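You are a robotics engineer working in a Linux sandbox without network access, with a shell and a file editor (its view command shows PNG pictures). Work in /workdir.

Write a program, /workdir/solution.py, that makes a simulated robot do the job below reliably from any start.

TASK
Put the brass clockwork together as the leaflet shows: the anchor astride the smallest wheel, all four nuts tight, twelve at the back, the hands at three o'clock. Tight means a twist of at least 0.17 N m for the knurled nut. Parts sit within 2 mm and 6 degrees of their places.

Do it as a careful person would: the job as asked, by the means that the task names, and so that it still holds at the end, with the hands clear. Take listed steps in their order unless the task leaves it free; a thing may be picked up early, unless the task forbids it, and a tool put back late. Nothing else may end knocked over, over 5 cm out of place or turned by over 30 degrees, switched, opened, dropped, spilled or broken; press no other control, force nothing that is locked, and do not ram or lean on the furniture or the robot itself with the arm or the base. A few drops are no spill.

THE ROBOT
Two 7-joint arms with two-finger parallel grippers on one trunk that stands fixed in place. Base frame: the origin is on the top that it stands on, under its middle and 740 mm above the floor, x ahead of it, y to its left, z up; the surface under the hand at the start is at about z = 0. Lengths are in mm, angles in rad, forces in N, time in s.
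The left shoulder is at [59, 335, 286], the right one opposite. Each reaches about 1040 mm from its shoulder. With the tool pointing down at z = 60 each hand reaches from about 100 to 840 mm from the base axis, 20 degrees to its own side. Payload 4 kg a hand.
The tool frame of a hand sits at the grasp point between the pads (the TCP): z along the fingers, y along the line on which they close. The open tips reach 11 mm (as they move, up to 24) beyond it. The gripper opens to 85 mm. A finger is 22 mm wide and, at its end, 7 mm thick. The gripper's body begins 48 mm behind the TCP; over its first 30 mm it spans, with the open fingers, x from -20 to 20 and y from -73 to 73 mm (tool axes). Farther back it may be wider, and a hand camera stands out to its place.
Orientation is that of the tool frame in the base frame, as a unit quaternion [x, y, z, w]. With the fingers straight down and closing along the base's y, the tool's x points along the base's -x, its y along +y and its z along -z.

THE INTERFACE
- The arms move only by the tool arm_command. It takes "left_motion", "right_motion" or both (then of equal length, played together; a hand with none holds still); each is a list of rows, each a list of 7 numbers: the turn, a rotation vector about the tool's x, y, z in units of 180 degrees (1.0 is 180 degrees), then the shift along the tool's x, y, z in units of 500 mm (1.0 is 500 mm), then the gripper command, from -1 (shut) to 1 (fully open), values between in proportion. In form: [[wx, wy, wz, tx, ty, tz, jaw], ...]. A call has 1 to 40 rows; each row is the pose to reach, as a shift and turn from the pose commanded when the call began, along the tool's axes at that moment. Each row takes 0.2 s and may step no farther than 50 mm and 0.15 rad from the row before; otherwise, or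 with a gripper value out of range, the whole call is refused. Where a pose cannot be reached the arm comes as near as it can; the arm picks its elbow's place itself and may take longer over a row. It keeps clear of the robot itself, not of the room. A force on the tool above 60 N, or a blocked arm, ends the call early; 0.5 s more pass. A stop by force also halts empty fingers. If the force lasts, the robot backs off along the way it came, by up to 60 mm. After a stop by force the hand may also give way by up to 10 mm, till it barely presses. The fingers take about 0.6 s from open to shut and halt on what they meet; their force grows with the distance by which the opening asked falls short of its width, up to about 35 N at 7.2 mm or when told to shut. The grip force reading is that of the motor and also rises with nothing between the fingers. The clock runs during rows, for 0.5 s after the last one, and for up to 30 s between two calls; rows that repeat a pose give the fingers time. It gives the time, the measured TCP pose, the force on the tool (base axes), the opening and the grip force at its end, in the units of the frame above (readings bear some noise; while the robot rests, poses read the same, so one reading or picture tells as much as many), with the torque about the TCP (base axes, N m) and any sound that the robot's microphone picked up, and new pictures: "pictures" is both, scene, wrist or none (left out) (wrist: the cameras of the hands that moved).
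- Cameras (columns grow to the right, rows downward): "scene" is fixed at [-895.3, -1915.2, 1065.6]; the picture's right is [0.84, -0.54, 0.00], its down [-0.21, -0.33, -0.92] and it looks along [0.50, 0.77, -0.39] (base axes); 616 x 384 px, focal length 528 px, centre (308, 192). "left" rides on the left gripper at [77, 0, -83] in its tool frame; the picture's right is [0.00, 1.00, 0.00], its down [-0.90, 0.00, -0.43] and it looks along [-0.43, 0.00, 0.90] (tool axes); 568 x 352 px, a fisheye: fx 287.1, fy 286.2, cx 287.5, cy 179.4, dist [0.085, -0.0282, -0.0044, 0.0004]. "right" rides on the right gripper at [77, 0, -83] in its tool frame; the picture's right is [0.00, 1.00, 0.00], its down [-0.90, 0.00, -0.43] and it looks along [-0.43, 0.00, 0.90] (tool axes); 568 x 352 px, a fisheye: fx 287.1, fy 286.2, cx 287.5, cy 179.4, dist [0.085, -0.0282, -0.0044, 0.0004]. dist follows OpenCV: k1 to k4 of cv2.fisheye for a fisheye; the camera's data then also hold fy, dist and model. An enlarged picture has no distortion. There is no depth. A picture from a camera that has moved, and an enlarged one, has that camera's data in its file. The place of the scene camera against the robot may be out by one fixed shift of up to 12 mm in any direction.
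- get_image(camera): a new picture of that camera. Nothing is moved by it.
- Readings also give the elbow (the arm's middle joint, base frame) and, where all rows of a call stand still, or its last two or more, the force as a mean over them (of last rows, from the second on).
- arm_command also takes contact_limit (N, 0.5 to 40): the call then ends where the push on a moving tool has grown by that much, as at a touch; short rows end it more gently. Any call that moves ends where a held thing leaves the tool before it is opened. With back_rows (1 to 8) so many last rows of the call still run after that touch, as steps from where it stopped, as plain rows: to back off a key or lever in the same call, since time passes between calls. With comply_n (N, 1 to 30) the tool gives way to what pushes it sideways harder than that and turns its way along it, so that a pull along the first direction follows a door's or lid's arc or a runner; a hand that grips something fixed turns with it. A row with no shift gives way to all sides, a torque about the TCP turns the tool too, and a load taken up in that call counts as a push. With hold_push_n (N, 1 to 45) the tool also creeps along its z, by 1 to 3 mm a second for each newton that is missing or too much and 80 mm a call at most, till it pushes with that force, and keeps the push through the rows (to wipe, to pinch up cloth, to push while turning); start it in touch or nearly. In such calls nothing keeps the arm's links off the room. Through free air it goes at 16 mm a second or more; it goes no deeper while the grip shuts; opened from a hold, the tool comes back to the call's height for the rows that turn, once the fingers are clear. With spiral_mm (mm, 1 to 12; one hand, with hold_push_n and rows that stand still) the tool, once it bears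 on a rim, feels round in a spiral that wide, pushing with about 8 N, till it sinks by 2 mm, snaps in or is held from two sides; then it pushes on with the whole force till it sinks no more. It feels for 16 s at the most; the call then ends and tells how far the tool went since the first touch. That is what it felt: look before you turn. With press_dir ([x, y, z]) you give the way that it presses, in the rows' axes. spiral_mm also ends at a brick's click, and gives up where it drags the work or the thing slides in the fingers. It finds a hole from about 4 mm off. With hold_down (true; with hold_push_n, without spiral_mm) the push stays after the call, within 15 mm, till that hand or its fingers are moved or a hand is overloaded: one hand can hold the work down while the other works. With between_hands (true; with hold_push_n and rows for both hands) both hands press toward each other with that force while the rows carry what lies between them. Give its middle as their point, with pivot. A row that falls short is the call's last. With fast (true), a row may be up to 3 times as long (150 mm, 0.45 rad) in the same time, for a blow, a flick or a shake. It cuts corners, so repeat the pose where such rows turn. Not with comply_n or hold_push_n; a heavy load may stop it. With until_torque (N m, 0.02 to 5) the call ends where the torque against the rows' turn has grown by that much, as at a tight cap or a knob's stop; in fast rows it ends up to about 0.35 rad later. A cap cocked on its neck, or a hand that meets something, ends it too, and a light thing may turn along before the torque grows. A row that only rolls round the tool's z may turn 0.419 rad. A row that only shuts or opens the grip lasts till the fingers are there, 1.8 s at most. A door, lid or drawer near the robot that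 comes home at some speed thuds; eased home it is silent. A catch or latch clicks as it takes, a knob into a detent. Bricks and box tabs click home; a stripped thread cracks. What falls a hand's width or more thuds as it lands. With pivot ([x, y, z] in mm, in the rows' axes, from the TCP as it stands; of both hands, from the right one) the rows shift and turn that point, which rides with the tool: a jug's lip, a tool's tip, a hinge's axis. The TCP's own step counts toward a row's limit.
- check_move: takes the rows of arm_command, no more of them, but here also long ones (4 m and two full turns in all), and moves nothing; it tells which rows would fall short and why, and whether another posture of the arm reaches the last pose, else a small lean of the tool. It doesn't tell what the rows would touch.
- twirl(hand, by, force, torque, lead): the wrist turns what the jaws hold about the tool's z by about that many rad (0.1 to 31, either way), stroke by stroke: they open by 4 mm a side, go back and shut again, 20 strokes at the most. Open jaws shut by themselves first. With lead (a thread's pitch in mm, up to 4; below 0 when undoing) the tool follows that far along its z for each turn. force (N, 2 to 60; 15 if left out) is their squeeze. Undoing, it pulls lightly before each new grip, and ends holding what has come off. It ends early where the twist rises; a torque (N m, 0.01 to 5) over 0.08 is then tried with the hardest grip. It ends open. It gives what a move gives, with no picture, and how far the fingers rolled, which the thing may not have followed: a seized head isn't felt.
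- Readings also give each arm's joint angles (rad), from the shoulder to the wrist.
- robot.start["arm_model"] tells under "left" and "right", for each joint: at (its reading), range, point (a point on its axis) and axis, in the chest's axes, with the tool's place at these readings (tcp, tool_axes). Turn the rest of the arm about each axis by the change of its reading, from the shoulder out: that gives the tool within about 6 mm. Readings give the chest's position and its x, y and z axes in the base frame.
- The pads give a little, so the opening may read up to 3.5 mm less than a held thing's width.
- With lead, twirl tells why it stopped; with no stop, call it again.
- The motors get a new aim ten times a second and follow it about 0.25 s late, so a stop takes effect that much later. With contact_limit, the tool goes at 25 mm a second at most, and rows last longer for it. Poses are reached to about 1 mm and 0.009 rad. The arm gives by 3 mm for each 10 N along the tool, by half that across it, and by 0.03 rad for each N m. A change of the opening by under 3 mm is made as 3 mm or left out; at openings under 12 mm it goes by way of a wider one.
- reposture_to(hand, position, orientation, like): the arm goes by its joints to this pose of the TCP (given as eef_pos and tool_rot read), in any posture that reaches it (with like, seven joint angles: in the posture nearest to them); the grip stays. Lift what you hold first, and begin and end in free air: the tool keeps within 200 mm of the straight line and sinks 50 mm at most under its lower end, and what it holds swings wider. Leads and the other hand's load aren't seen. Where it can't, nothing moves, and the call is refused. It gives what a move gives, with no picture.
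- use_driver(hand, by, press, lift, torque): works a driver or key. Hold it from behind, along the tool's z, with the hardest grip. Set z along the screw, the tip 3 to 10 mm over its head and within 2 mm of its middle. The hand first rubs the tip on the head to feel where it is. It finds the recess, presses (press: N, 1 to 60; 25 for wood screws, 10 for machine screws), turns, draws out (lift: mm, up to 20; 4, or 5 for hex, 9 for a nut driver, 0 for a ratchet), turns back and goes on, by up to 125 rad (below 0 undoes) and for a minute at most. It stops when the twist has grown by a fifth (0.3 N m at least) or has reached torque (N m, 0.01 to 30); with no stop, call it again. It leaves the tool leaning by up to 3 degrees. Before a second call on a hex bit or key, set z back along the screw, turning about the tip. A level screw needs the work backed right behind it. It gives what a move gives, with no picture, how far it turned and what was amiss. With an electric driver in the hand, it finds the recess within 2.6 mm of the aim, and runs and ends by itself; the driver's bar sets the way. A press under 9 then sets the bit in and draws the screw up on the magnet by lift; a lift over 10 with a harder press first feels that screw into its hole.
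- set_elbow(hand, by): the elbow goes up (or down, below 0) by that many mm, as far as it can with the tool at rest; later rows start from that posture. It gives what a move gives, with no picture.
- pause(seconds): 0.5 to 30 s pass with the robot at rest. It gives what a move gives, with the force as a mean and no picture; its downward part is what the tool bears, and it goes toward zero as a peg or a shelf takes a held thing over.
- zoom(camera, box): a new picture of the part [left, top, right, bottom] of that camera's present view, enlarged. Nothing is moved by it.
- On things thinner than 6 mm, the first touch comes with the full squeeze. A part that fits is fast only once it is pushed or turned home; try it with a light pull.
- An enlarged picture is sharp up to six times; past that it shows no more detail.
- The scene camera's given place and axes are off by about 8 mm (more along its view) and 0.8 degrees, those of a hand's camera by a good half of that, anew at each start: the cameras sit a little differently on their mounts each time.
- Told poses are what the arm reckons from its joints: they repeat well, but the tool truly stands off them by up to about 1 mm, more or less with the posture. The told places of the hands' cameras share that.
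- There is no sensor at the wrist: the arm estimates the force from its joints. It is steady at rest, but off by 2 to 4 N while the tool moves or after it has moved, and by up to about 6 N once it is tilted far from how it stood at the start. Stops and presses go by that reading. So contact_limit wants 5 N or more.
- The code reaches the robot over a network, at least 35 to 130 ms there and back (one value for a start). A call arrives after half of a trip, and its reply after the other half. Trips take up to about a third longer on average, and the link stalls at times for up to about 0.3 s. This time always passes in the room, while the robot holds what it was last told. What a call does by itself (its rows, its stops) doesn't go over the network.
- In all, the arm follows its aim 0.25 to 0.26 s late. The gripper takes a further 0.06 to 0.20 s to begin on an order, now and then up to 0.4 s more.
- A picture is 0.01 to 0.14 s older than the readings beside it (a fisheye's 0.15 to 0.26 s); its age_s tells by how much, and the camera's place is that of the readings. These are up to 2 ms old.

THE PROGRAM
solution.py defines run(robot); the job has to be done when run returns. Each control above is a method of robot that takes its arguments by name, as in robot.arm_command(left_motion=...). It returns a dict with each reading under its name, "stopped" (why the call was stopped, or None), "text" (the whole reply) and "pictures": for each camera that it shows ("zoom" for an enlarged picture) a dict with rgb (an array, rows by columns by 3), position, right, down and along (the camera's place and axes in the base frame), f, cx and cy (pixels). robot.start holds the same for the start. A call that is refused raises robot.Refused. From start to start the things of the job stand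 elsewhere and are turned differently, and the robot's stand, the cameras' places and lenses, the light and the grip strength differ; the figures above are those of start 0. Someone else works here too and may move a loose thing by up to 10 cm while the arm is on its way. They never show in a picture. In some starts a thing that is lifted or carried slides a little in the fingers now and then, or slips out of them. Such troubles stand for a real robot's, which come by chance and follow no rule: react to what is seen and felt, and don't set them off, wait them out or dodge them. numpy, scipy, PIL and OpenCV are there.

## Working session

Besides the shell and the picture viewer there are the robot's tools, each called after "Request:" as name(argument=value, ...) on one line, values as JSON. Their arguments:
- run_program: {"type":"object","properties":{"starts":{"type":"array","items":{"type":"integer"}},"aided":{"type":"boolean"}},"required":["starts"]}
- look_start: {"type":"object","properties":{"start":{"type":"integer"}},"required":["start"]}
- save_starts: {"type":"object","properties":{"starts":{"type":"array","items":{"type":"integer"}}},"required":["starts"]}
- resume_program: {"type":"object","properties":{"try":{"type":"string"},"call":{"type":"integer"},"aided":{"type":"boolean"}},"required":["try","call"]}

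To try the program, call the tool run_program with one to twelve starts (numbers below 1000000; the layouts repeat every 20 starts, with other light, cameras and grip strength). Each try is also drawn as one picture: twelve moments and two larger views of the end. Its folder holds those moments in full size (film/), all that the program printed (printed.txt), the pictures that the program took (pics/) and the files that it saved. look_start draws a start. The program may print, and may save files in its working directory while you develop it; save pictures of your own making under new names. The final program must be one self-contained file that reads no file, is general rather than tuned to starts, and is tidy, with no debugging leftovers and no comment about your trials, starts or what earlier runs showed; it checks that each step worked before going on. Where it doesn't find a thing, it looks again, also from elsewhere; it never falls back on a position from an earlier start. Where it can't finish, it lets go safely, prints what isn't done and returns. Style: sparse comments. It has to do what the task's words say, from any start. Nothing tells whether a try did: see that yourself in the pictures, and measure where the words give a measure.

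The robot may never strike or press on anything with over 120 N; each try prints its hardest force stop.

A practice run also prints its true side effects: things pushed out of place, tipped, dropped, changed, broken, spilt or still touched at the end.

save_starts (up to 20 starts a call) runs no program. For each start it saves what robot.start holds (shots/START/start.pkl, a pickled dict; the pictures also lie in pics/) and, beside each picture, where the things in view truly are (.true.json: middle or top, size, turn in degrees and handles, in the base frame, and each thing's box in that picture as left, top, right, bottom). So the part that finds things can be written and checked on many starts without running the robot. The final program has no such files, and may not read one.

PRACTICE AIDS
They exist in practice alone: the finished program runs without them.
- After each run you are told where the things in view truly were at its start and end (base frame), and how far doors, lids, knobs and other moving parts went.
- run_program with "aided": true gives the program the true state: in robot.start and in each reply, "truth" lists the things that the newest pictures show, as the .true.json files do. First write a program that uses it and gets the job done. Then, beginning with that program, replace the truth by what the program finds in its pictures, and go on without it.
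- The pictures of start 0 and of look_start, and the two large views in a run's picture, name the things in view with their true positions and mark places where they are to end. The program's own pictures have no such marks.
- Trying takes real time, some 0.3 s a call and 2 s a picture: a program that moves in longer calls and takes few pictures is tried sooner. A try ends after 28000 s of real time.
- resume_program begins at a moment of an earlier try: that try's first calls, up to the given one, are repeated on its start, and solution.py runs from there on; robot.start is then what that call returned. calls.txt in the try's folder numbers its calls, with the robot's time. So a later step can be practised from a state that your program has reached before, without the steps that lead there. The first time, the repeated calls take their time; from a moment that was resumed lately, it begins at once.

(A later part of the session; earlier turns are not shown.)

```bash
cd /workdir && cat src/h_plan.py && cat q36.py q38.py q18.py
```

```text
# ---------------------------------------------------------------- choosing arms, grips and places

class Step:
    """A part and its seat on its host.

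    turns: the yaws at which it may sit.
    guide: what it slides onto; entry: how far above the seat the fit begins.
    """

    def __init__(self, kind, host, seat, turns, guide, entry):
        self.kind, self.host, self.seat, self.turns = kind, host, np.array(seat, float), turns
        self.guide, self.entry = Shape(guide), entry
        self.clear = self.guide.high[2] - seat[2]
        self.part, self.screwed, self.done = None, 0.0, False


def leaflet_steps():
    post = [prism for prism in PLATE.shape.prisms if prism[8] > 3]
    astride = heading(np.subtract(PINS[3], PINS[4]))
    return [*(Step(kind, BLOCK, (*at, DECK), ROUND, pin(at), PIN_TOP - DECK) for kind, at in zip(WHEELS, PINS)),
            Step(ANCHOR, BLOCK, (*PINS[4], DECK), [astride], pin(PINS[4]), PIN_TOP - DECK),
            *(Step(PILLAR, BLOCK, (*at, DECK), ROUND, stud(at), STUD_TOP - DECK) for at in STUDS),
            Step(PLATE, BLOCK, (0, 0, TOP - 2.5), SQUARE, sum(map(stud, STUDS), []), STUD_TOP - TOP + 2.5),
            *(Step(NUT, BLOCK, (*at, TOP), ROUND, stud(at), STUD_TOP - TOP) for at in STUDS),
            Step(DIAL, PLATE, (0, 0, 2.5), [0], post, 12.9),
            Step(HOUR, PLATE, (0, 0, 15.4), [-PI / 2], post, 10.9),
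            Step(MINUTE, PLATE, (0, 0, 26.3), [0], post, 10.4)]


# The tool's pose in the part's frame as the fingers close (at) and once the part has settled in them (held).
Grip = collections.namedtuple('Grip', 'at held width cost family')
SLACK = 12
LIFTING_REACH = 560  # farther out, an arm can do little more with the block than slide it


def pad_pose(hold, lean, beyond, higher):
    """The tool leaning about its closing line, a pad's corner beyond the part's axis; and the length of contact."""
    width, low, high = hold
    R, side = pose(turn=(0, lean, 0))[:3, :3] @ FLIP, -1 if lean < 0 else 1
    corner = np.array([side * (22 * max(0, np.cos(lean)) - beyond), 0, low + higher - min(1.2, 4 * abs(lean))])
    T = pose(corner - R @ (11 * side, 0, fingertip(width)), R)
    axis = carry(inv(T), np.outer(np.arange(low, high, 0.25), UP))
    return T, 0.25 * ((np.abs(axis[:, 0]) < 11) & (axis[:, 2] < fingertip(width))).sum()


def rests(kind, held, width):
    """Costs and poses, the best first, in which a held part can be put down; a squat one that is tipped falls onto its foot."""
    found = []
    tips = {ANCHOR: (PI / 2,), PILLAR: (PI / 2,), NUT: (0.9, 1.1, PI / 2)}.get(kind, (0.9, 1.1, 1.3))
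    for tilt in (0, *np.outer(tips, (1, -1)).ravel()):
        T = pose(turn=tilt * held[:3, 1])
        T = shifted(T, -carry(T, kind.shape.middle) * (1, 1, 0) - lowest([(kind.shape, T)]) * UP)
        drop = max(0, 1.2 - lowest([(gripper(width), T @ held)]))
        if drop < 3.5:
            found.append((5 * min(abs(tilt), 1.3) + 1.5 * (1 + (T @ held)[2, 2]) + drop, shifted(T, drop * UP)))
    return sorted(found, key=lambda rest: rest[0])


@functools.lru_cache(None)
def grips(kind, last):
    """Ways to take a part; the last grip, which seats it, stands nearly upright on it."""
    sides = [(np.eye(4), kind.hold)] + ([(kind.flip, kind.under)] if kind.under and not last else [])
    ways = [(0, 11, 0)] + [(lean, 14, 0) for lean in (0.15, -0.15, 0.3, -0.3)]
    if not last:
        levels = (0, 7, 12) if kind.hold[2] - kind.hold[1] > 10 else (-3, 0, 1.8)
        ways += itertools.product(np.outer(np.arange(0.45 - 0.15 * (kind is NUT), 2, 0.15), (1, -1)).ravel(), (4.5, 7.5, 11, 15), levels)
    skews = (0, 0.17, -0.17, 0.35, -0.35, 0.52) if kind.faces == 6 and not last else (0,)
    found = []
    for family, ((frame, hold), way) in enumerate(itertools.product(sides, ways)):
        T, contact = pad_pose(hold, *way)
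        label = np.eye(4) if kind.reversible else frame
        onward = [(0, None)] if last else rests(kind, label @ T, hold[0])
        if contact < 5.5 or not onward:
            continue
        for roll in np.arange(kind.faces) * 2 * PI / kind.faces:
            if roll == 0 or kind.period > PI / 3:
                opened, shut = (clearance([(gripper(hold[0] + more), frame @ yawed(roll) @ T)], [(kind.shape, np.eye(4))], 2)
                                for more in (SLACK, 1.4))
            if min(opened, shut) > 0.2:
                cost = (5 if last else 1) * abs(way[0]) + 1.5 * ramp(contact, 13, 5) + ramp(opened, 2, 0.2) + onward[0][0]
                found += [Grip(frame @ yawed(roll + skew) @ T, label @ yawed(roll) @ T, hold[0], cost + 2 * abs(skew), family)
                          for skew in skews]
    return found


@functools.lru_cache(None)
def meeting_poses(sign):
    """Poses between the arms for a hand that leans towards the other one."""
    return np.array([pose(at, pointing_down(yaw, -sign * lean * flat(side)))
                     for at in itertools.product((270, 400, 530), (-130, 0, 130), (130, 190))
                     for yaw, lean, side in itertools.product(ROUND, (0.4, 0.8, 1.2), (-0.6, 0, 0.6))])


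class Planner(Bench):
    def seats(self, step):
        return self.one(step.host).T @ np.array([yawed(turn, step.seat) for turn in step.turns])

    def cheapest(self, offers, price, tries=1500):
        """The cheapest of (bound, ...) offers by a price that is never below the bound, and that price."""
        offers = [(offer[0], offer[0] + self.shake * self.random.random(), offer[1:])
                  for offer in offers if np.isfinite(offer[0])]
        best, choice = np.inf, None
        for bound, shaken, offer in sorted(offers, key=lambda offer: offer[1])[:tries]:
            if shaken >= 0.8 * best:
                break
            cost = price(*offer) + shaken - bound
            if cost < best:
                best, choice = cost, offer
        return best, choice

    def effort(self, arm, T, width, without, floor=0.8, margin=1.5):
        """How awkward it is to come to T with the fingers round this width, and to leave; infinite if it cannot be."""
        if lowest([(gripper(width), T)]) < floor:
            return np.inf
        line = [T @ pose((0, 0, -back)) for back in (0, 18, 45)] + [shifted(T, 25 * UP), shifted(T, 65 * UP)]
        cost = arm.strain(line).max() + 2 * sum(norm(gap(T, P) * GRAIN) < 100 for P in arm.mishaps)
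        if not np.isfinite(cost):
            return np.inf
        hands = [(gripper(width + SLACK), P) for P in line[:3 if T[2, 2] < -0.99 else 5]]
        near = clearance(hands, self.bodies(*without), 10)
        if near < margin:
            return np.inf
        tall = min(clearance(hands, self.tall(arm), 35), clearance(arm.limbs(T), self.fixed(arm), 25) + 10)
        return np.inf if tall < 16 else cost + 2 * ramp(near, 10, 1.5) + 2 * ramp(tall, 35, 16)

    def taking(self, arm, thing, grip, margin=1.5):
        without = [thing, self.one(REST)] if thing.kind is PLATE else [thing]
        return self.effort(arm, thing.T @ grip.at, grip.width, without, min(lowest([thing.body]), 3) + margin - 1.2, margin)

    def best_goal(self, arm, thing, held, width, goals, costs=0.0):
        """The cost and the goal of the handiest way to put a held thing down; costs are those of the goals."""
        costs = costs + np.zeros(len(goals))
        bounds = costs + arm.strain(goals @ held)
        cost, choice = self.cheapest(((bounds[k], k) for k in np.argsort(bounds)[:60]),
                                     lambda k: costs[k] + self.effort(arm, goals[k] @ held, width, [thing]))
        return cost, None if choice is None else goals[choice[0]]

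    def finishes(self, thing, step):
        """Each arm and grip that can seat the part, after the cost of doing so."""
        seats, costs, found = self.seats(step), {}, []
        for arm, (n, grip) in itertools.product(self.arms, enumerate(grips(step.kind, True))):
            key = arm, grip.family if len(seats) > 1 else n
            if key not in costs:
                costs[key] = self.best_goal(arm, thing, grip.held, grip.width, seats)[0]
            if np.isfinite(costs[key]):
                found.append((costs[key] + grip.cost, arm, grip))
        return sorted(found, key=lambda finish: finish[0])

    def free_places(self, thing, step):
        """Upright poses on bare places of the table, and what it costs to bring the part there and on to its seat."""
        radius, seat = thing.kind.radius, self.seats(step)[0, :3, 3]
        spots = np.array([(x, y, 0.0) for x in range(100, 800, 35) for y in range(-700, 701, 35)
                          if self.on_table((x, y)) > radius + 60])
        room = np.min([shape.distance(carry(inv(T), spots + z * UP)) for z in (5, 35)
                       for shape, T in self.bodies(thing) + self.fixed()], axis=0) - radius
        spots, room = spots[room > 20], room[room > 20]
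        costs = (norm(spots - thing.middle, axis=1) + 0.5 * norm(spots - seat, axis=1)) / 400 + 2 * ramp(room, 90, 20)
        places = np.array([yawed(turn, spot) for spot in spots for turn in ROUND]).reshape(-1, 4, 4)
        onward = np.full(len(places), 8.0)
        families = {}
        for cost, arm, grip in self.finishes(thing, step):
            if families.setdefault(arm, grip.family) == grip.family or len(step.turns) == 1:
                onward = np.minimum(onward, cost + arm.strain(places @ grip.at))
        return places, np.repeat(costs, len(ROUND)) + onward

    def best_rest(self, arm, thing, held, width, places, costs):
        """The cost and the goal of the handiest way to put a held part on one of the places."""
        for extra, rest in rests(thing.kind, held, width)[:3]:
            if tilt_of(rest) < 0.1 or arm.load or tilt_of(thing.T) > 0.15:
                cost, goal = self.best_goal(arm, thing, held, width, places @ rest, costs + extra)
                if goal is not None:
                    return cost, goal
        return np.inf, None

    def best_meeting(self, arm, thing, held, width, step):
        """The cost of handing a held part over in the air; the part's pose then and the other arm's grip."""
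        other, offers = self.other(arm), []
        poses = meeting_poses(arm.sign) @ inv(held)
        giving = arm.strain(poses @ held) + poses[:, 2, 3] / 100
        poses, giving = poses[np.isfinite(giving)], giving[np.isfinite(giving)]
        for grip in grips(thing.kind, True):
            way = [(gripper(grip.width + SLACK), grip.at @ pose((0, 0, -back))) for back in (0, 25, 50)]
            if (grip.family == 0 and clearance([(gripper(width + SLACK), held)], way, 10) > 8
                    and clearance([(gripper(width), held)], [(gripper(grip.width), grip.at)], 5) > 3):
                onward = min(4, self.best_goal(other, thing, grip.held, grip.width, self.seats(step))[0])
                costs = giving + other.strain(poses @ grip.at) + onward
                offers += [(costs[k], poses[k], grip, onward + poses[k, 2, 3] / 100) for k in np.argsort(costs)[:40]]

        def price(T, grip, cost):
            before = T @ grip.at @ pose((0, 0, -45))
            if clearance(arm.limbs(T @ held), other.limbs(before), 60) < 50 or self.room(other, before) < 15:
                return np.inf
            return cost + self.effort(arm, T @ held, width, [thing]) + self.effort(other, T @ grip.at, grip.width, [thing])

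        cost, choice = self.cheapest(offers, price)
        return cost, choice and choice[:2]

    def best_relay(self, arm, thing, held, width, step, places):
        """The cost of getting a held part on towards its seat, and whether that is by the other hand."""
        cost, goal = self.best_rest(arm, thing, held, width, *places)
        if goal is not None and tilt_of(goal) < 0.1:
            return cost, False
        return min((cost + 8, False), (self.best_meeting(arm, thing, held, width, step)[0], True))

    def plan_direct(self, thing, step):
        offers = [(cost + arm.strain(thing.T @ grip.at), arm, grip, cost) for cost, arm, grip in self.finishes(thing, step)]
        return self.cheapest(offers, lambda arm, grip, cost: cost + self.taking(arm, thing, grip))

    def plan_relay(self, thing, step):
        """An arm and a grip that put a part on a handier spot, and upright if that can be done in one go."""
        table, places, onward = grips(thing.kind, False), self.free_places(thing, step), {}
        least, floor = places[1].min(initial=np.inf), min(lowest([thing.body]), 3)

        def price(arm, grip):
            key = arm, grip.family
            cost = self.taking(arm, thing, grip) if np.isfinite(onward.get(key, 0)) else np.inf
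            if np.isfinite(cost) and key not in onward:
                onward[key] = max(0, self.best_relay(arm, thing, grip.held, grip.width, step, places)[0] - least)
            return cost + grip.cost + onward.get(key, 0)

        poses = thing.T @ np.array([grip.at for grip in table])
        offers = [(strain + grip.cost, arm, grip) for arm in self.arms for strain, grip, T in zip(arm.strain(poses), table, poses)
                  if np.isfinite(strain) and lowest([(gripper(grip.width), T)]) > floor]
        cost, choice = self.cheapest(offers, price)
        return cost + least, choice

    def plan(self, thing, step):
        """The arm, its grip, and whether that grip is the last."""
        if not self.finishes(thing, step):
            raise Setback(f'the seat of the {thing.kind.name} is out of reach')
        cost, direct = self.plan_direct(thing, step)
        relay_cost, relay = self.plan_relay(thing, step) if cost > 6 else (np.inf, None)
        print(f'plan {thing.kind.name}: direct {cost:.1f} relay {relay_cost:.1f}')  # dev
        if not (direct or relay):
            raise Setback(f'no grip on the {thing.kind.name}')
        return (*direct[:2], True) if cost <= relay_cost else (*relay, False)

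    def plan_twirl(self, at, width):
        """An arm and the poses of the clockwise half turn, well within its wrist's range, through which it twirls at a point."""
        offers = []
        for arm, middle in itertools.product(self.arms, (0, 0.5, -0.5)):
            stroke = [pose(at, pointing_down(heading(at - arm.base) + middle + roll)) for roll in np.linspace(PI / 2, -PI / 2, 7)]
            room = clearance([(gripper(width), T) for T in stroke], self.tall(arm), 35)
            cost = 3 * arm.strain(stroke).max() + 20 * ramp(room, 30, -10) + norm(arm.tool[:3, 3] - at) / 600
            offers.append((cost + 4 * self.shake * self.random.random(), arm, stroke))
        cost, arm, stroke = min(offers, key=lambda offer: offer[0])
        if not np.isfinite(cost):
            raise Setback('the nut is out of reach')
        return arm, stroke

    def spinning_room(self, T):
        """What is left between the tall things and a hand that spins over any stud of a block at T."""
        points = carry(T, [(*at, z) for at in STUDS for z in (190, 240)])
        return min(shape.distance(carry(inv(P), points)).min() for arm in self.arms for shape, P in self.tall(arm)) - SPIN

    def turning_ways(self, block, turn):
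        """Costs, lifts and free ways for the block: out to where there is room, round, and back to near its place."""
        scene, shifts = self.bodies(block) + self.fixed(), [(0, 0), *itertools.product((15, 30, 43, 60, 75, 105), ROUND[::2])]
        for lift, share, (out, angle) in itertools.product((8, 22, 66), (1, 0.5), shifts):
            way = [nudged(block.T, np.r_[s * out * flat(angle), 0, 0, 0]) for s in (0, 0.3, 0.6)]
            way += [nudged(block.T, np.r_[out * flat(angle), 0, 0, s * share * turn]) for s in np.linspace(0, 1, 15)]
            room = clearance([(BLOCK.shape, shifted(T, (lift + z) * UP)) for T in way[1:] for z in (-4, 8)], scene, 12)
            if room < 3 or self.on_table(way[-1][:3, 3]) < 110 or (lift > 8 and out > 75):
                continue
            for stay in {0, min(out, 43), out}:
                back = [shifted(way[-1], s * (stay - out) * flat(angle)) for s in (0.3, 0.6, 1)]
                left = clearance([(BLOCK.shape, T) for T in back], scene)
                if left > 4:
                    cost = lift / 6 + out / 50 + 6 * (1 - share) + 4 * ramp(room, 12, 3) + 2 * ramp(left, 30, 4)
                    cost += 20 * ramp(self.spinning_room(back[-1] @ yawed((1 - share) * turn)), 8, -22)
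                    yield cost + 4 * ramp(norm((back[-1][:3, 3] - self.home)[:2]), 45, 50), lift, np.array(way + back)

    def plan_turn(self, block, turn):
        """An arm, its grip across two pins, the block's way round and its lift."""
        pairs, offers = [], []
        for k, roll in itertools.product((0, 2, 3, 4), (PI / 2, -PI / 2)):
            across = np.r_[PINS[k], 0]
            width = norm(across) + 5.2
            T = pose(across / 2 + (DECK + 9 + fingertip(width)) * UP, pointing_down(heading(across) + roll))
            if clearance([(gripper(width + SLACK), T)], [(BLOCK.shape, np.eye(4))], 5) > 3:
                pairs.append(Grip(T, T, width, (62 - width) / 8, k))
        for cost, lift, way in self.turning_ways(block, turn):
            tops = carry(way[-1], [(*at, TOP) for at in STUDS + PINS])
            reach = np.min([arm.strain([pose(top, pointing_down(heading(top - arm.base))) for top in tops])
                            for arm in self.arms], axis=0)
            for arm, grip in itertools.product(self.arms, pairs):
                if lift == 8 or norm(way[:, :3, 3] - arm.base, axis=1).max() < LIFTING_REACH:
                    total = cost + 2 * min(reach.max(), 5) + grip.cost
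                    offers.append((total + arm.strain(way @ grip.at).max(), arm, grip, way, lift, total))
        choice = self.cheapest(offers, lambda arm, grip, way, lift, total: total + max(
            self.effort(arm, T @ grip.at, grip.width, [block]) for T in way[::4]))[1]
        if choice is None:
            raise Setback('there is no room to turn the block')
        return choice[:4]
from dev import *
for kind in (NUT,HOUR,MINUTE):
    print(kind.name)
    seen=set(); T0=kind.flip.copy(); T0=shifted(T0,-lowest([(kind.shape,T0)])*UP); out=[]
    for g in grips(kind,False):
        if g.family in seen: continue
        seen.add(g.family); T=T0@g.at
        if lowest([(gripper(g.width),T)])>0.3:
            r=rests(kind,g.held,g.width)
            out.append('%.2f(%s)'%(np.arccos(-T[2,2])*np.sign(T[2,0]),' '.join('%.1f:%.1f'%(tilt_of(x),np.arccos(-(x@g.held)[2,2])) for c,x in r[:2])))
    print(' '.join(out))
from mock import *
import builtins
P=builtins.print
kind=NUT; seed=int(sys.argv[1])
ck=['60','103','105','113','69','110','115'][seed%7]
b=load(f'cks/start{ck}/ck_S.pkl'); b.rnd=np.random.default_rng(seed); LOG.clear()
k=next(n for n,s in enumerate(b.steps) if s.kind is kind); step=b.steps[k]
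for s in b.steps[:k]:
    t=next(t for t in b.all_of(s.kind) if not t.seated); t.T=b.seats(s)[0]; t.seated=True; s.part=t
thing=b.one(kind); b.things=[t for t in b.things if t.kind is not kind]
if seed%2: thing.T=shifted(thing.T,(b.one(BLOCK).middle-thing.middle)*b.rnd.uniform(0,0.7))
tilts=stance_list(kind)[1:]; tilt=tilts[seed%len(tilts)]
b.land(thing,tilt,40); b.discover(None,None); t=b.one(NUT); P(t.middle,t.T[:3,2],carry(inv(b.one(BLOCK).T),t.middle),clearance([t.body],b.bodies(t)),len(grips(NUT,False)))
out=[]
for arm in b.arms:
    for g in grips(NUT,False):
        T=t.T@g.at
        if np.isfinite(arm.strain(T)) and lowest([(gripper(25),T)])>0.3:
            c=b.taking(arm,t,g); out.append((c,arm.strain(T)+g.cost,arm.side,g.family,tilt_of(g.held@pose(turn=FLIP)),np.arccos(-T[2,2])))
P(len(out),sum(np.isfinite(o[0]) for o in out))
for o in sorted(out)[:6]: P(np.round(o[:2],1),o[2:4],np.round(o[4:],2), 'rank',sum(x[1]<o[1] for x in out))
"""drop a kind in each stance at random places and see whether the mock gets it seated"""
from mock import *
import builtins
P=builtins.print
kind=KINDS_[sys.argv[1]]; N=int(sys.argv[2]); cks=['060','103','106','113','69','110']
for seed in range(int(os.environ.get('S0',0)),N):
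    ck=['60','103','105','113','69','110','115'][seed%7]
    b=load(f'cks/start{ck}/ck_S.pkl'); b.rnd=np.random.default_rng(seed); LOG.clear()
    k=next(n for n,s in enumerate(b.steps) if s.kind is kind); step=b.steps[k]
    for s in b.steps[:k]:
        t=next(t for t in b.all_of(s.kind) if not t.seated); t.T=b.seats(s)[0]; t.seated=True; s.part=t
    thing=b.one(kind); b.things=[t for t in b.things if t.kind is not kind]
    if seed%2: thing.T=shifted(thing.T,(b.one(BLOCK).middle-thing.middle)*b.rnd.uniform(0,0.7))
    tilts=stance_list(kind)[1:]; tilt=tilts[seed%len(tilts)]
    b.land(thing,tilt,40); b.discover(None,None); t0=time.time(); end='ok'
    try: b.persist(b.assemble,step,attempts=5)
    except Setback as e: end='FAILED'
    P(seed,ck,end,'cpu %.0f'%(time.time()-t0),' | '.join(l.replace('grip: ','').replace('last ','').replace(kind.name+' ','')[:44] for l in LOG if l.startswith(('landed','grip:','handed','Setb','!!')))[:330],flush=True)
```

```bash
cd /workdir && cat src/i_job.py
```

```text
# ---------------------------------------------------------------- the job

THREAD, PITCH, TIGHT = 6.4, 1.0, 0.3
TIME_LIMIT = 7000


def on_rim(kind, T):
    """Whether a nut stands on its rim; its faces then mirror the table and few of its edges show."""
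    return kind is NUT and abs(T[2, 2]) < 0.2


class Job(Planner):
    def __init__(self, robot):
        super().__init__(robot)
        self.steps = leaflet_steps()

    # Looking at parts

    def look_at(self, arm, thing):
        return arm.look(thing.middle, max(45, 1.15 * thing.kind.shape.radius + 8))

    def refine(self, arm, thing, views, T, spread, reach):
        """A fit of the part from the pose T, searching its edges within reach mm."""
        pixels = reach * views[-1].f / norm(views[-1].eye - thing.middle)
        found = fit(views, thing.kind.shape, T, spread, self.backdrop(arm, thing),
                    np.r_[np.geomspace(max(3, pixels), 2.5, 5 if pixels > 6 else 3), 2.5])
        if not thing.kind.period:
            found.T = nudged(T, np.r_[gap(T, found.T)[:3], swing(T[:3, 2], found.T[:3, 2])])
        return found

    def fit_resting(self, arm, thing, views, T, reach):
        """Fits a part in the views, level if it may be, and then sideways in the last one alone."""
        found = self.refine(arm, thing, views, T, (4, 4, 4, 0.08, 0.08, 0.1), reach)
        if abs(found.T[2, 2]) > 0.988:
            level = self.refine(arm, thing, views, levelled(found.T), (4, 4, 2, 1e-4, 1e-4, 0.1), 1)
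            found = level if thing.kind is NUT or level.share > found.share - 0.05 else found
        elif on_rim(thing.kind, found.T):
            T = grounded(NUT, found.T, views[-1].eye, self.ground(thing.middle))
            found = self.refine(arm, thing, views, T, (4, 4, 0.5, 0.08, 0.08, 0.1), 1)
        return self.refine(arm, thing, views[-1:], found.T, (0.5, 0.5, 0.05, 1e-4, 1e-4, 0.005), 1) if views[1:] else found

    def examine(self, arm, thing, views, reach=3.0, either_way=True):
        """Refines the pose of a resting part; tells whether it is there."""
        kind = thing.kind
        found = self.fit_resting(arm, thing, views, thing.T, reach)
        if found.share < 0.7 and either_way and kind.under and not kind.reversible:
            T = grounded(kind, found.T @ kind.flip, views[-1].eye, self.ground(thing.middle))
            over = self.fit_resting(arm, thing, views, T, reach)
            print(f'flip test {found.share:.2f} {over.share:.2f}')  # dev
            found = over if over.share > found.share + (0.03 if on_rim(kind, T) else 0.1) else found
        presence = views[-1].presence(kind.shape, found.T, self.backdrop(arm, thing))
        print(f'{kind.name}: share {found.share:.2f} presence {presence or -1:.2f} tilt {tilt_of(found.T):.3f} moved', gap(thing.T, found.T) * (1, 1, 1, 1e3, 1e3, 1e3))  # dev
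        if found.share < (0.3 if on_rim(kind, found.T) else 0.45) or (presence is not None and presence < 0.25):
            return False
        thing.T, thing.score = found.T, max(thing.score, found.share + 0.1)
        if kind is DIAL:
            self.find_twelve(thing, views)
        return True

    def find_twelve(self, dial, views):
        """Turns the dial's frame so that its y points to the red mark."""
        patch = np.dstack([*np.mgrid[-3:4, 49:58], np.full((7, 9), 3)]).reshape(-1, 3)
        red = np.zeros(4)
        for view, k in itertools.product(views, range(4)):
            uv = view.project(carry(dial.T @ yawed(SQUARE[k]), patch))
            red[k] += (view.sample(view.paints[..., RED], uv[None]) * view.shows(uv)).mean()
        if red.max() > max(0.12, 3 * np.sort(red)[2]):
            dial.T, dial.oriented = dial.T @ yawed(SQUARE[red.argmax()]), True

    def locate(self, kind):
        """A loose part of this kind, looked for until it is found."""
        for again, scale in enumerate((0.8, 0.62, 1)):
            loose = [thing for thing in self.all_of(kind) if not thing.seated]
            if any(thing.score >= SURE for thing in loose) or (loose and (again or self.shake < 1.5)):
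                return min(loose, key=lambda thing: norm(thing.middle - self.one(BLOCK).middle) + 1000 * (thing.score < SURE)
                           + 300 * self.shake * self.random.random())
            self.survey([kind], scale)
        raise Setback(f'the {kind.name} is nowhere in sight')

    def lose(self, thing, why):
        if thing in self.things:
            self.things.remove(thing)
        self.search_near(thing.middle * (1, 1, 0), [thing.kind])
        raise Setback(f'the {thing.kind.name} {why}')

    def take_stock(self, arm, thing):
        """Looks at a part with all that lies round it, then at the part alone; gives that view."""
        self.discover(arm, arm.look(thing.middle, 130))
        if thing in self.things:
            view = self.look_at(arm, thing)
            if self.examine(arm, thing, [view], 5):
                return view
        self.lose(thing, 'is not where it was')

    def gauge(self, arm):
        """Measures how the part sits in the fingers, also after it has slid or swung there; tells whether it could."""
        thing = arm.load
        views = [self.look_at(arm, thing)]
        best = self.refine(arm, thing, views, thing.T, (1, 1, 0.3, 5e-4, 5e-4, 0.03), 1.5)
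        plain, about = best.share, pose((0, 0, fingertip(arm.opening) - 6))
        for pitch, slide in itertools.product((0, 0.1, -0.1, 0.25, -0.25, 0.45, -0.45, 0.7, -0.7, 1, -1), (0, 3, 7)):
            T = arm.tool @ about @ pose((0, 0, slide), (0, pitch, 0)) @ inv(about) @ arm.load_in_tool
            found = self.refine(arm, thing, views, T, (2, 2, 2, 0.05, 0.05, 0.05), 3)
            if found.share > max(best.share + 0.2 * abs(pitch), plain + 0.05):
                best = found
            if best.share > (0.62 if abs(pitch) < 0.3 else 0.5):
                break
        print(f'{thing.kind.name} in hand: share {plain:.2f} {best.share:.2f} moved', gap(arm.load_in_tool, inv(arm.tool) @ best.T) * (1, 1, 1, 1e3, 1e3, 1e3))  # dev
        if best.share > 0.35:
            thing.T, arm.load_in_tool = best.T, inv(arm.tool) @ best.T
        return best.share > 0.35

    def sight_work(self, arm, view):
        """Measures the block from close by."""
        block = self.one(BLOCK)
        found = self.fit_work(arm, view, block.T, 5)
        print(f'block: share {found.share:.2f} moved', gap(block.T, found.T) * (1, 1, 1, 1e3, 1e3, 1e3))  # dev
        if found.share < 0.45:
            self.track_block()
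            raise Setback('the block was not where it had been')
        self.shift_work(found.T @ inv(block.T))

    def sight_seat(self, arm, step):
        """Measures the host and then the guide itself; gives the shift of the guide on the host."""
        host = self.one(step.host)
        top = carry(host.T, step.seat + step.clear * UP)
        self.sight_work(arm, arm.look(top, 150 if step.kind is PLATE else 60))
        if step.kind is PLATE:
            return np.eye(4)
        play, reaches = (1.2, (20, 12, 8, 5, 3, 2)) if step.kind is NUT else (0.4, (5, 3, 2))
        found = fit([arm.look(top - 10 * UP, 25)], step.guide, host.T, (play, play, 0.2, 1e-4, 1e-4, 0.002),
                    self.backdrop(arm), reaches)
        print(f'guide: share {found.share:.2f} moved', gap(host.T, found.T) * (1, 1, 1, 1e3, 1e3, 1e3))  # dev
        return found.T @ inv(host.T) if found.share > 0.4 else np.eye(4)

    # Taking and putting down

    def stand_off(self, arm, T, offsets):
        """Goes to the first free one of these offsets from T, given along the tool's axes."""
        for offset in offsets:
            P = T @ pose(offset)
            if arm.reaches(P) and self.room(arm, P) > 4 and lowest(arm.hand(P)) > 15:
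                return self.travel(arm, P)
        raise Setback('there is no room to look')

    def approach(self, thing, step):
        """Brings a hand before a part, measuring it from two places; gives the plan that holds in the end."""
        far = [(x, y, -z) for z in (90, 140, 60) for x, y in ((-55, 35), (-55, -35), (0, 55), (0, -55), (40, 0), (0, 0))]
        near = [(0, 0, -z) for z in (32, 45, 60, 80)]
        plan, views = self.plan(thing, step), []
        for _ in range(6):
            arm, grip, last = plan
            T = thing.T @ grip.at
            arm.set_fingers(grip.width + SLACK)
            self.stand_off(arm, T, near if views else far)
            if not views:
                views = [self.take_stock(arm, thing)]
            else:
                views = [views[0], self.look_at(arm, thing)]
                if not self.examine(arm, thing, views):
                    self.lose(thing, 'is not where it was')
            good = norm(gap(T, thing.T @ grip.at)[3:]) < 0.2 and np.isfinite(self.taking(arm, thing, grip, 0))
            if good and last:
                good = thing.oriented and np.isfinite(self.best_goal(arm, thing, grip.held, grip.width, self.seats(step))[0])
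            if good and views[1:]:
                return plan
            if not good:
                plan = self.plan(thing, step)
                views = views if plan[0] is arm else []
        raise Setback(f'the {thing.kind.name} gives no steady grip')

    def close_on(self, arm, thing, grip, back):
        """Comes from this far back along the fingers and shuts them; tells whether they hold the thing."""
        T = thing.T @ grip.at
        grazing = tilt_of(thing.T) > 0.1 and lowest([(gripper(grip.width), T)]) < min(lowest([thing.body]), DECK) + 2.5
        T = shifted(T, 4 * grazing * UP)
        before = T @ pose((0, 0, -back))
        arm.move(before)
        if not arm.send(straight(before, T, 4) + [T] * 2, contact_limit=8) or norm(gap(arm.tool, T)[:3]) < 2.5:
            arm.settle(T, 0.9)
            if grazing:
                T = shifted(T, self.lower(arm, T, -np.arange(1, 10, 0.8), 5) * UP)
            arm.set_fingers(0)
            print('gripped', arm.opening, arm.reading('finger_force'), arm.reading('wrist_force'), gap(arm.tool, T))  # dev
            if grip.width - 6 < arm.opening < grip.width + 2.5:
                miss = (gap(arm.tool, T)[:3] @ T[:3, :3]) * (1, 0, 1)
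                on_corners = thing.kind.faces == 6 and arm.opening > grip.width - 0.6
                arm.load, arm.load_width = thing, grip.width
                arm.load_in_tool = pose(miss) @ inv(grip.at if on_corners else grip.held)
                return True
            arm.set_fingers(grip.width + SLACK)
        print('missed', gap(arm.tool, T))  # dev
        arm.mishaps.append(T)
        arm.move(before)
        return False

    def fetch(self, step):
        """Ends with a part for this step held upright and gives the arm."""
        for _ in range(5):
            thing = self.locate(step.kind)
            if thing.score < SURE or self.shake > 0.5:
                self.take_stock(self.visit(thing.middle, 240), thing)
            arm, grip, last = self.approach(thing, step)
            print(f'grip: {arm.side} last {last} lean {tilt_of(grip.held @ pose(turn=FLIP)):.2f} tool {tilt_of(thing.T @ grip.at @ pose(turn=FLIP)):.2f}')  # dev
            if not self.close_on(arm, thing, grip, max(20, thing.kind.hold[2] - thing.kind.hold[1] + 5)):
                self.withdraw(arm)
                self.lose(thing, 'is not where the fingers went')
            self.withdraw(arm, 30)
            if last:
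                return arm
            if self.best_relay(arm, thing, inv(arm.load_in_tool), grip.width, step, self.free_places(thing, step))[1]:
                return self.hand_over(arm, step)
            self.set_aside(arm, step)
        raise Setback(f'the {step.kind.name} does not come to hand')

    def sight_load(self, taker, giver):
        """Measures the part in one hand with the camera of the other; tells whether it could."""
        thing = giver.load
        views, hops = [self.look_at(taker, thing)], [(0, 0, 0), *3 * flat(SQUARE)]
        found = max((self.refine(taker, thing, views, thing.T @ yawed(spin, hop), (2, 2, 2, 0.03, 0.03, 0.03), 3)
                     for spin, hop in itertools.product((0, 0.26, -0.26, 0.52, -0.52), hops)), key=lambda found: found.share)
        print(f'{thing.kind.name} in the other hand: share {found.share:.2f} moved', gap(np.eye(4), inv(thing.T) @ found.T))  # dev
        if found.share > 0.6:
            thing.T, giver.load_in_tool = found.T, inv(giver.tool) @ found.T
        return found.share > 0.6

    def hand_over(self, giver, step):
        """Passes the held part to the other hand in the air and gives that arm."""
        thing, taker = giver.load, self.other(giver)
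        for _ in range(4):
            held = inv(giver.load_in_tool)
            meeting = self.best_meeting(giver, thing, held, giver.load_width, step)[1]
            if not meeting:
                break
            T, grip = meeting
            self.travel(giver, T @ held)
            if self.gauge(giver) and norm(gap(held, inv(giver.load_in_tool))[3:]) > 0.2:
                continue
            taker.set_fingers(grip.width + SLACK)
            self.travel(taker, thing.T @ grip.at @ pose((0, 0, -45)), False)
            if not self.sight_load(taker, giver):
                break
            if norm(gap(T, thing.T)[3:]) < 0.25 and self.close_on(taker, thing, grip, 25):
                giver.load = None
                giver.set_fingers(giver.load_width + SLACK)
                giver.move(giver.tool @ pose((0, 0, -45)))
                return taker
        raise Setback(f'the {thing.kind.name} cannot be handed over')

    def lower(self, arm, goal, marks, force=6):
        """Goes down onto a goal by the heights above it; gives the height at which it touched or ended."""
        stop = arm.send([shifted(goal, z * UP) for z in marks], contact_limit=force)
        print('lowered', bool(stop), gap(goal, arm.tool), arm.reading('wrist_force'))  # dev
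        return arm.tool[2, 3] - goal[2, 3]

    def feel(self, arm, goal):
        """Feels round for the hole from where the part bears; gives the height that is left."""
        arm.send([arm.tool] * 3, hold_push_n=8, spiral_mm=3, press_dir=(-arm.tool[2, :3]).tolist())
        print('felt', gap(goal, arm.tool), arm.reading('wrist_force'), [l for l in arm.readings['text'].split('\n') if not l.startswith(('left', 'right', 'chest', 'time', 'head'))])  # dev
        return arm.tool[2, 3] - goal[2, 3]

    def let_go(self, arm, thing):
        arm.load = None
        arm.set_fingers(arm.load_width + 9)
        back = arm.tool @ pose((0, 0, -15 if arm.tool[2, 2] < -0.9 else -35))
        arm.follow([arm.tool, back, shifted(back, (thing.kind.hold[2] - thing.kind.hold[1] + 7) * UP)])

    def set_aside(self, arm, step):
        """Puts the held part on a free spot, upright if the grip allows."""
        thing = arm.load
        for _ in range(3):
            held = inv(arm.load_in_tool)
            goal = self.best_rest(arm, thing, held, arm.load_width, *self.free_places(thing, step))[1]
            if goal is None:
                break
            self.travel(arm, shifted(goal @ held, 55 * UP))
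            margin = 8 if self.gauge(arm) else 25
            if norm(gap(held, inv(arm.load_in_tool))[3:]) > 0.15:
                continue
            T = goal @ inv(arm.load_in_tool)
            T = shifted(T, max(0, 1 - lowest(arm.hand(T)[:1])) * UP)
            arm.move(shifted(T, margin * UP))
            self.lower(arm, T, np.r_[np.arange(margin - 1, 4, -2), np.arange(4, -4, -0.8)])
            self.let_go(arm, thing)
            if tilt_of(goal) > 0.1 or margin > 8:
                self.things.remove(thing)
                self.search_near(thing.middle * (1, 1, 0), [thing.kind])
            return
        raise Setback(f'there is no spot for the {thing.kind.name}')

    # The steps

    def insert(self, arm, step):
        """Brings the held part down onto its seat, or a nut onto its thread."""
        thing, seats = arm.load, self.seats(step)
        back = 0 if thing.kind is PLATE else thing.kind.radius + 12
        rise = max(step.clear, STUD_TOP + 4 - seats[0, 2, 3]) + 10
        for _ in range(2):
            held = inv(arm.load_in_tool)
            turning = np.array([0.15 * norm(gap(arm.tool, seat @ held)[3:]) for seat in seats])
            seat = self.best_goal(arm, thing, held, arm.load_width, seats, turning)[1] if held[2, 2] < -0.9 else None
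            if seat is None:
                break
            self.stand_off(arm, seat @ held, [(-back, 0, -rise), (0, back, -rise), (0, -back, -rise),
                                              (-back, 0, -rise - 20), (0, 0, -rise - 30)])
            if not self.gauge(arm):
                raise Setback(f'the {thing.kind.name} does not sit in the fingers as it should')
            if norm(gap(held, inv(arm.load_in_tool))[3:]) < 0.08:
                on_host = inv(self.one(step.host).T) @ seat
                seat = self.sight_seat(arm, step) @ self.one(step.host).T @ on_host
                return self.slide_home(arm, step, seat, rise)
        self.set_aside(arm, step)
        raise Setback(f'the {thing.kind.name} needs another grip')

    def slide_home(self, arm, step, seat, rise):
        T = seat @ inv(arm.load_in_tool)
        arm.follow([arm.tool, shifted(T, rise * UP), shifted(T, (step.clear + 3) * UP)])
        arm.settle(shifted(T, (step.clear + 3) * UP), 0.5)
        marks = np.r_[np.arange(step.clear + 2, step.entry + 2, -4), np.arange(step.entry + 2, step.entry - 4, -1),
                      np.arange(step.entry - 4, 3, -4), np.arange(3, -4, -0.8)]
        home = THREAD + 2.7 if step.kind is NUT else 3.5
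        with contextlib.suppress(Slip):
            height = self.lower(arm, T, marks)
            if height > max(home, step.entry - 5):
                height = self.feel(arm, T)
            if home < height < step.entry - 3:
                T = pose(np.r_[arm.tool[:2, 3], T[2, 3]], T[:3, :3])
                height = self.lower(arm, T, marks[marks < height], 12)
            if height > home + 0.7:
                raise Setback(f'the {step.kind.name} does not go home')

    def sits_right(self, arm, thing, step):
        """Looks at a part on its seat, from a second place if need be; tells whether it sits as it should."""
        proud = max(0, THREAD - step.screwed * PITCH / 2 / PI) * (step.kind is NUT)
        left_at, middle = levelled(thing.T), thing.middle
        for again in (False, True):
            arm = self.visit(middle, 190) if again else arm
            if again and step.kind is not PLATE:
                self.sight_work(arm, arm.look(middle, 110))
            seat = shifted(min(self.seats(step), key=lambda seat: norm(gap(seat, left_at)[3:])), proud * UP)
            thing.T = pose(seat[:3, 3], left_at[:3, :3])
            there = self.examine(arm, thing, [self.look_at(arm, thing)], either_way=False)
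            miss = gap(seat, thing.T)
            print('confirm', miss)  # dev
            if (there and norm(miss[:2]) < 3 and abs(miss[2]) < 4 and tilt_of(thing.T) < 0.1
                    and (len(step.turns) > 4 or abs(miss[5]) < 0.075)):
                thing.T = pose(np.r_[thing.T[:2, 3], seat[2, 3]], levelled(thing.T)[:3, :3])
                return True
        if not there:
            self.lose(thing, 'is not on its seat')
        return False

    def assemble(self, step):
        arm = next((arm for arm in self.arms if arm.load), None) or self.fetch(step)
        thing = arm.load
        self.insert(arm, step)
        self.let_go(arm, thing)
        if not self.sits_right(arm, thing, step):
            raise Setback(f'the {thing.kind.name} sits amiss')
        if thing.kind is PLATE:
            thing.T = squared(thing.T, self.one(BLOCK).T)
        thing.seated, step.part = True, thing

    def review(self, step):
        """Makes sure that a part still sits right, and seats it anew if not."""
        if step.part:
            thing, arm = step.part, self.visit(step.part.middle, 190)
            thing.seated, step.part = False, None
            if self.sits_right(arm, thing, step):
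                thing.seated, step.part = True, thing
                return
        self.assemble(step)

    def tighten(self, step):
        """Runs a nut that sits on its thread down and twists it tight."""
        nut, grip = step.part, grips(NUT, True)[0]
        arm, stroke = self.plan_twirl(carry(nut.T, grip.held[:3, 3]), grip.width + 9)
        arm.set_fingers(grip.width + 9)
        self.stand_off(arm, stroke[0], [(0, 0, -z) for z in (38, 50, 65)])
        self.make_way(arm, stroke)
        if not self.examine(arm, nut, [self.look_at(arm, nut)], either_way=False):
            self.track_block()
            raise Setback('the nut is not where it was')
        seat = self.seats(step)[0]
        full = 2 * PI * THREAD / PITCH
        for _ in range(8):
            left = max(0, full - step.screwed)
            nut.T = pose(np.r_[nut.T[:2, 3], seat[2, 3] + left * PITCH / 2 / PI], seat[:3, :3])
            T = pose(carry(nut.T, grip.held[:3, 3]) + 2 * UP, stroke[0][:3, :3])
            arm.wind(T)
            reply = arm.call('twirl', hand=arm.side, by=float(min(15.6, left + 6)), force=15, lead=PITCH,
                             torque=float(np.interp(step.screwed, (full, full + 12), (TIGHT, 0.7 * TIGHT))))
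            print('twirl', reply['fingers rolled'], reply['stopped'], gap(T, arm.tool), arm.reading('joint angles'), [l for l in arm.readings['text'].split('\n') if not l.startswith(('left', 'right', 'chest', 'time', 'head'))])  # dev
            arm.width = arm.opening
            rolled = reply['fingers rolled']
            step.screwed += rolled
            if 'torque asked for' in (reply['stopped'] or '') and step.screwed > (0.85 if rolled > 1.5 else 0.6) * full:
                nut.T = pose(np.r_[nut.T[:2, 3], seat[2, 3]], seat[:3, :3])
                return self.withdraw(arm, 30)
        raise Setback('the nut does not get tight')

    def sight_block(self, arm):
        """Measures the bare block; tells whether it stands level."""
        block = self.one(BLOCK)
        found = self.fit_block(arm, arm.look(block.middle, 135))
        print(f'block: share {found.share:.2f} moved', gap(block.T, found.T) * (1, 1, 1, 1e3, 1e3, 1e3))  # dev
        if found.share < 0.55:
            self.track_block()
            raise Setback('the block was not where it had been')
        block.T = yawed(heading(found.T[:3, 0]), np.r_[found.T[:2, 3], np.clip(found.T[2, 3], -3, 3)])
        return tilt_of(found.T) < 0.02

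    def face_leaflet(self):
        """Turns the bare block until its twelve o'clock side is at the back, where the leaflet stands."""
        block = self.one(BLOCK)

        def turn():
            return wrap(heading(self.wall[0][1][:3, 0]) - heading(block.T[:3, 1])) if self.wall else 0

        for tries in range(4):
            if abs(turn()) < 0.25 and self.spinning_room(block.T) > 0 and not (tries or self.shake):
                return
            arm = self.visit(block.middle, 320)
            level = self.sight_block(arm)
            self.discover(arm, arm.look(block.middle, 230))
            if abs(turn()) < 0.25 and level and (self.spinning_room(block.T) > 0 or tries == 3):
                return
            self.turn_block(block, *self.plan_turn(block, turn()))
        raise Setback('the block does not come round')

    def turn_block(self, block, arm, grip, way, lift):
        print(f'turn: {arm.side} pins {grip.family} lift {lift}', gap(way[0], way[3])[:2], gap(way[0], way[-1]))  # dev
        arm.set_fingers(grip.width + SLACK)
        self.stand_off(arm, way[0] @ grip.at, [(0, 0, -z) for z in (75, 95)])
        self.make_way(arm, list(way @ grip.at))
        self.sight_block(arm)
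        if norm(gap(way[0], block.T) * GRAIN) > 12 or not self.close_on(arm, block, grip, 45):
            raise Setback('the block is not where it was')
        line = pose(gap(way[0] @ grip.at, arm.tool)[:3] + lift * UP) @ way @ grip.at
        try:
            arm.move(line[0])
            arm.follow([arm.tool, *line[1:]])
        finally:
            arm.load = None
            if not arm.empty:
                self.lower(arm, arm.tool, -np.arange(1, lift + 25, 1.5), 11)
            block.T = yawed(heading(block.T[:3, 0]), np.r_[block.T[:2, 3], way[0, 2, 3]])
            arm.set_fingers(grip.width + SLACK)
            self.withdraw(arm, 60)

    # Keeping on

    def prepare(self):
        if self.one(BLOCK):
            self.track_block()
        else:
            self.get_bearings()
        for arm in self.arms:
            if not arm.calibrated:
                self.calibrate(arm)
        self.survey(KINDS)
        self.home = self.one(BLOCK).middle

    def recover(self, step, attempt):
        """Gets back to a state from which the step can be begun again."""
        for arm in self.arms:
            thing = arm.load
            if not thing:
                arm.unwind()
            if thing and arm.empty:
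                arm.load = None
                self.things.remove(thing)
                self.withdraw(arm)
                self.search_near(thing.middle * (1, 1, 0), [thing.kind])
            else:
                self.withdraw(arm)
                if thing and attempt % 3 == 0:
                    self.set_aside(arm, step)

    def persist(self, action, *step, attempts=15):
        """Tries an action until it works, with more variety from try to try."""
        for attempt in range(attempts):
            if self.readings['time'] > TIME_LIMIT:
                raise Setback('time is up')
            self.shake = min(attempt, 5) / 2
            try:
                if attempt:
                    self.recover(next(iter(step), None), attempt)
                return action(*step)
            except (Setback, np.linalg.LinAlgError) as setback:
                print(f'Setback: {setback}')
        raise Setback('too many setbacks')

    def get_ready(self):
        self.persist(self.prepare, attempts=8)
        with contextlib.suppress(Setback):
            self.persist(self.face_leaflet, attempts=6)

    def fasten(self, step):
        if not step.screwed:
            self.review(step)
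        self.tighten(step)

    def do(self, step):
        """Does a step; the anchor is looked at once more before the plate covers it."""
        if step.kind is PLATE:
            self.persist(self.review, next(earlier for earlier in self.steps if earlier.kind is ANCHOR))
        self.persist(self.fasten if step.kind is NUT else self.assemble, step)
        step.done = True

    def stand_down(self):
        """Puts down what is still held and takes both hands clear of the work."""
        step = next((step for step in self.steps if not step.done), None)
        for arm in self.arms:
            with contextlib.suppress(Setback):
                self.withdraw(arm)
                if arm.load:
                    self.set_aside(arm, step)
            with contextlib.suppress(Setback):
                if arm.load and not arm.empty:
                    self.lower(arm, arm.tool, -np.arange(2, lowest(arm.hand()) + 4, 2))
                    self.let_go(arm, arm.load)
            arm.load = None
            with contextlib.suppress(Setback):
                self.withdraw(arm, 60)
                if lowest(arm.hand()) < 200:
                    self.travel(arm, next(self.perches(arm), arm.tool))


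def run(robot):
    job = Job(robot)
    try:
        job.get_ready()
        for step in job.steps:
            job.do(step)
    except Setback as setback:
        print(f'Giving up: {setback}')
    job.stand_down()
    undone = [step.kind.name for step in job.steps if not step.done]
    print('Not done: ' + ', '.join(undone) if undone else 'The clockwork is together.')
```

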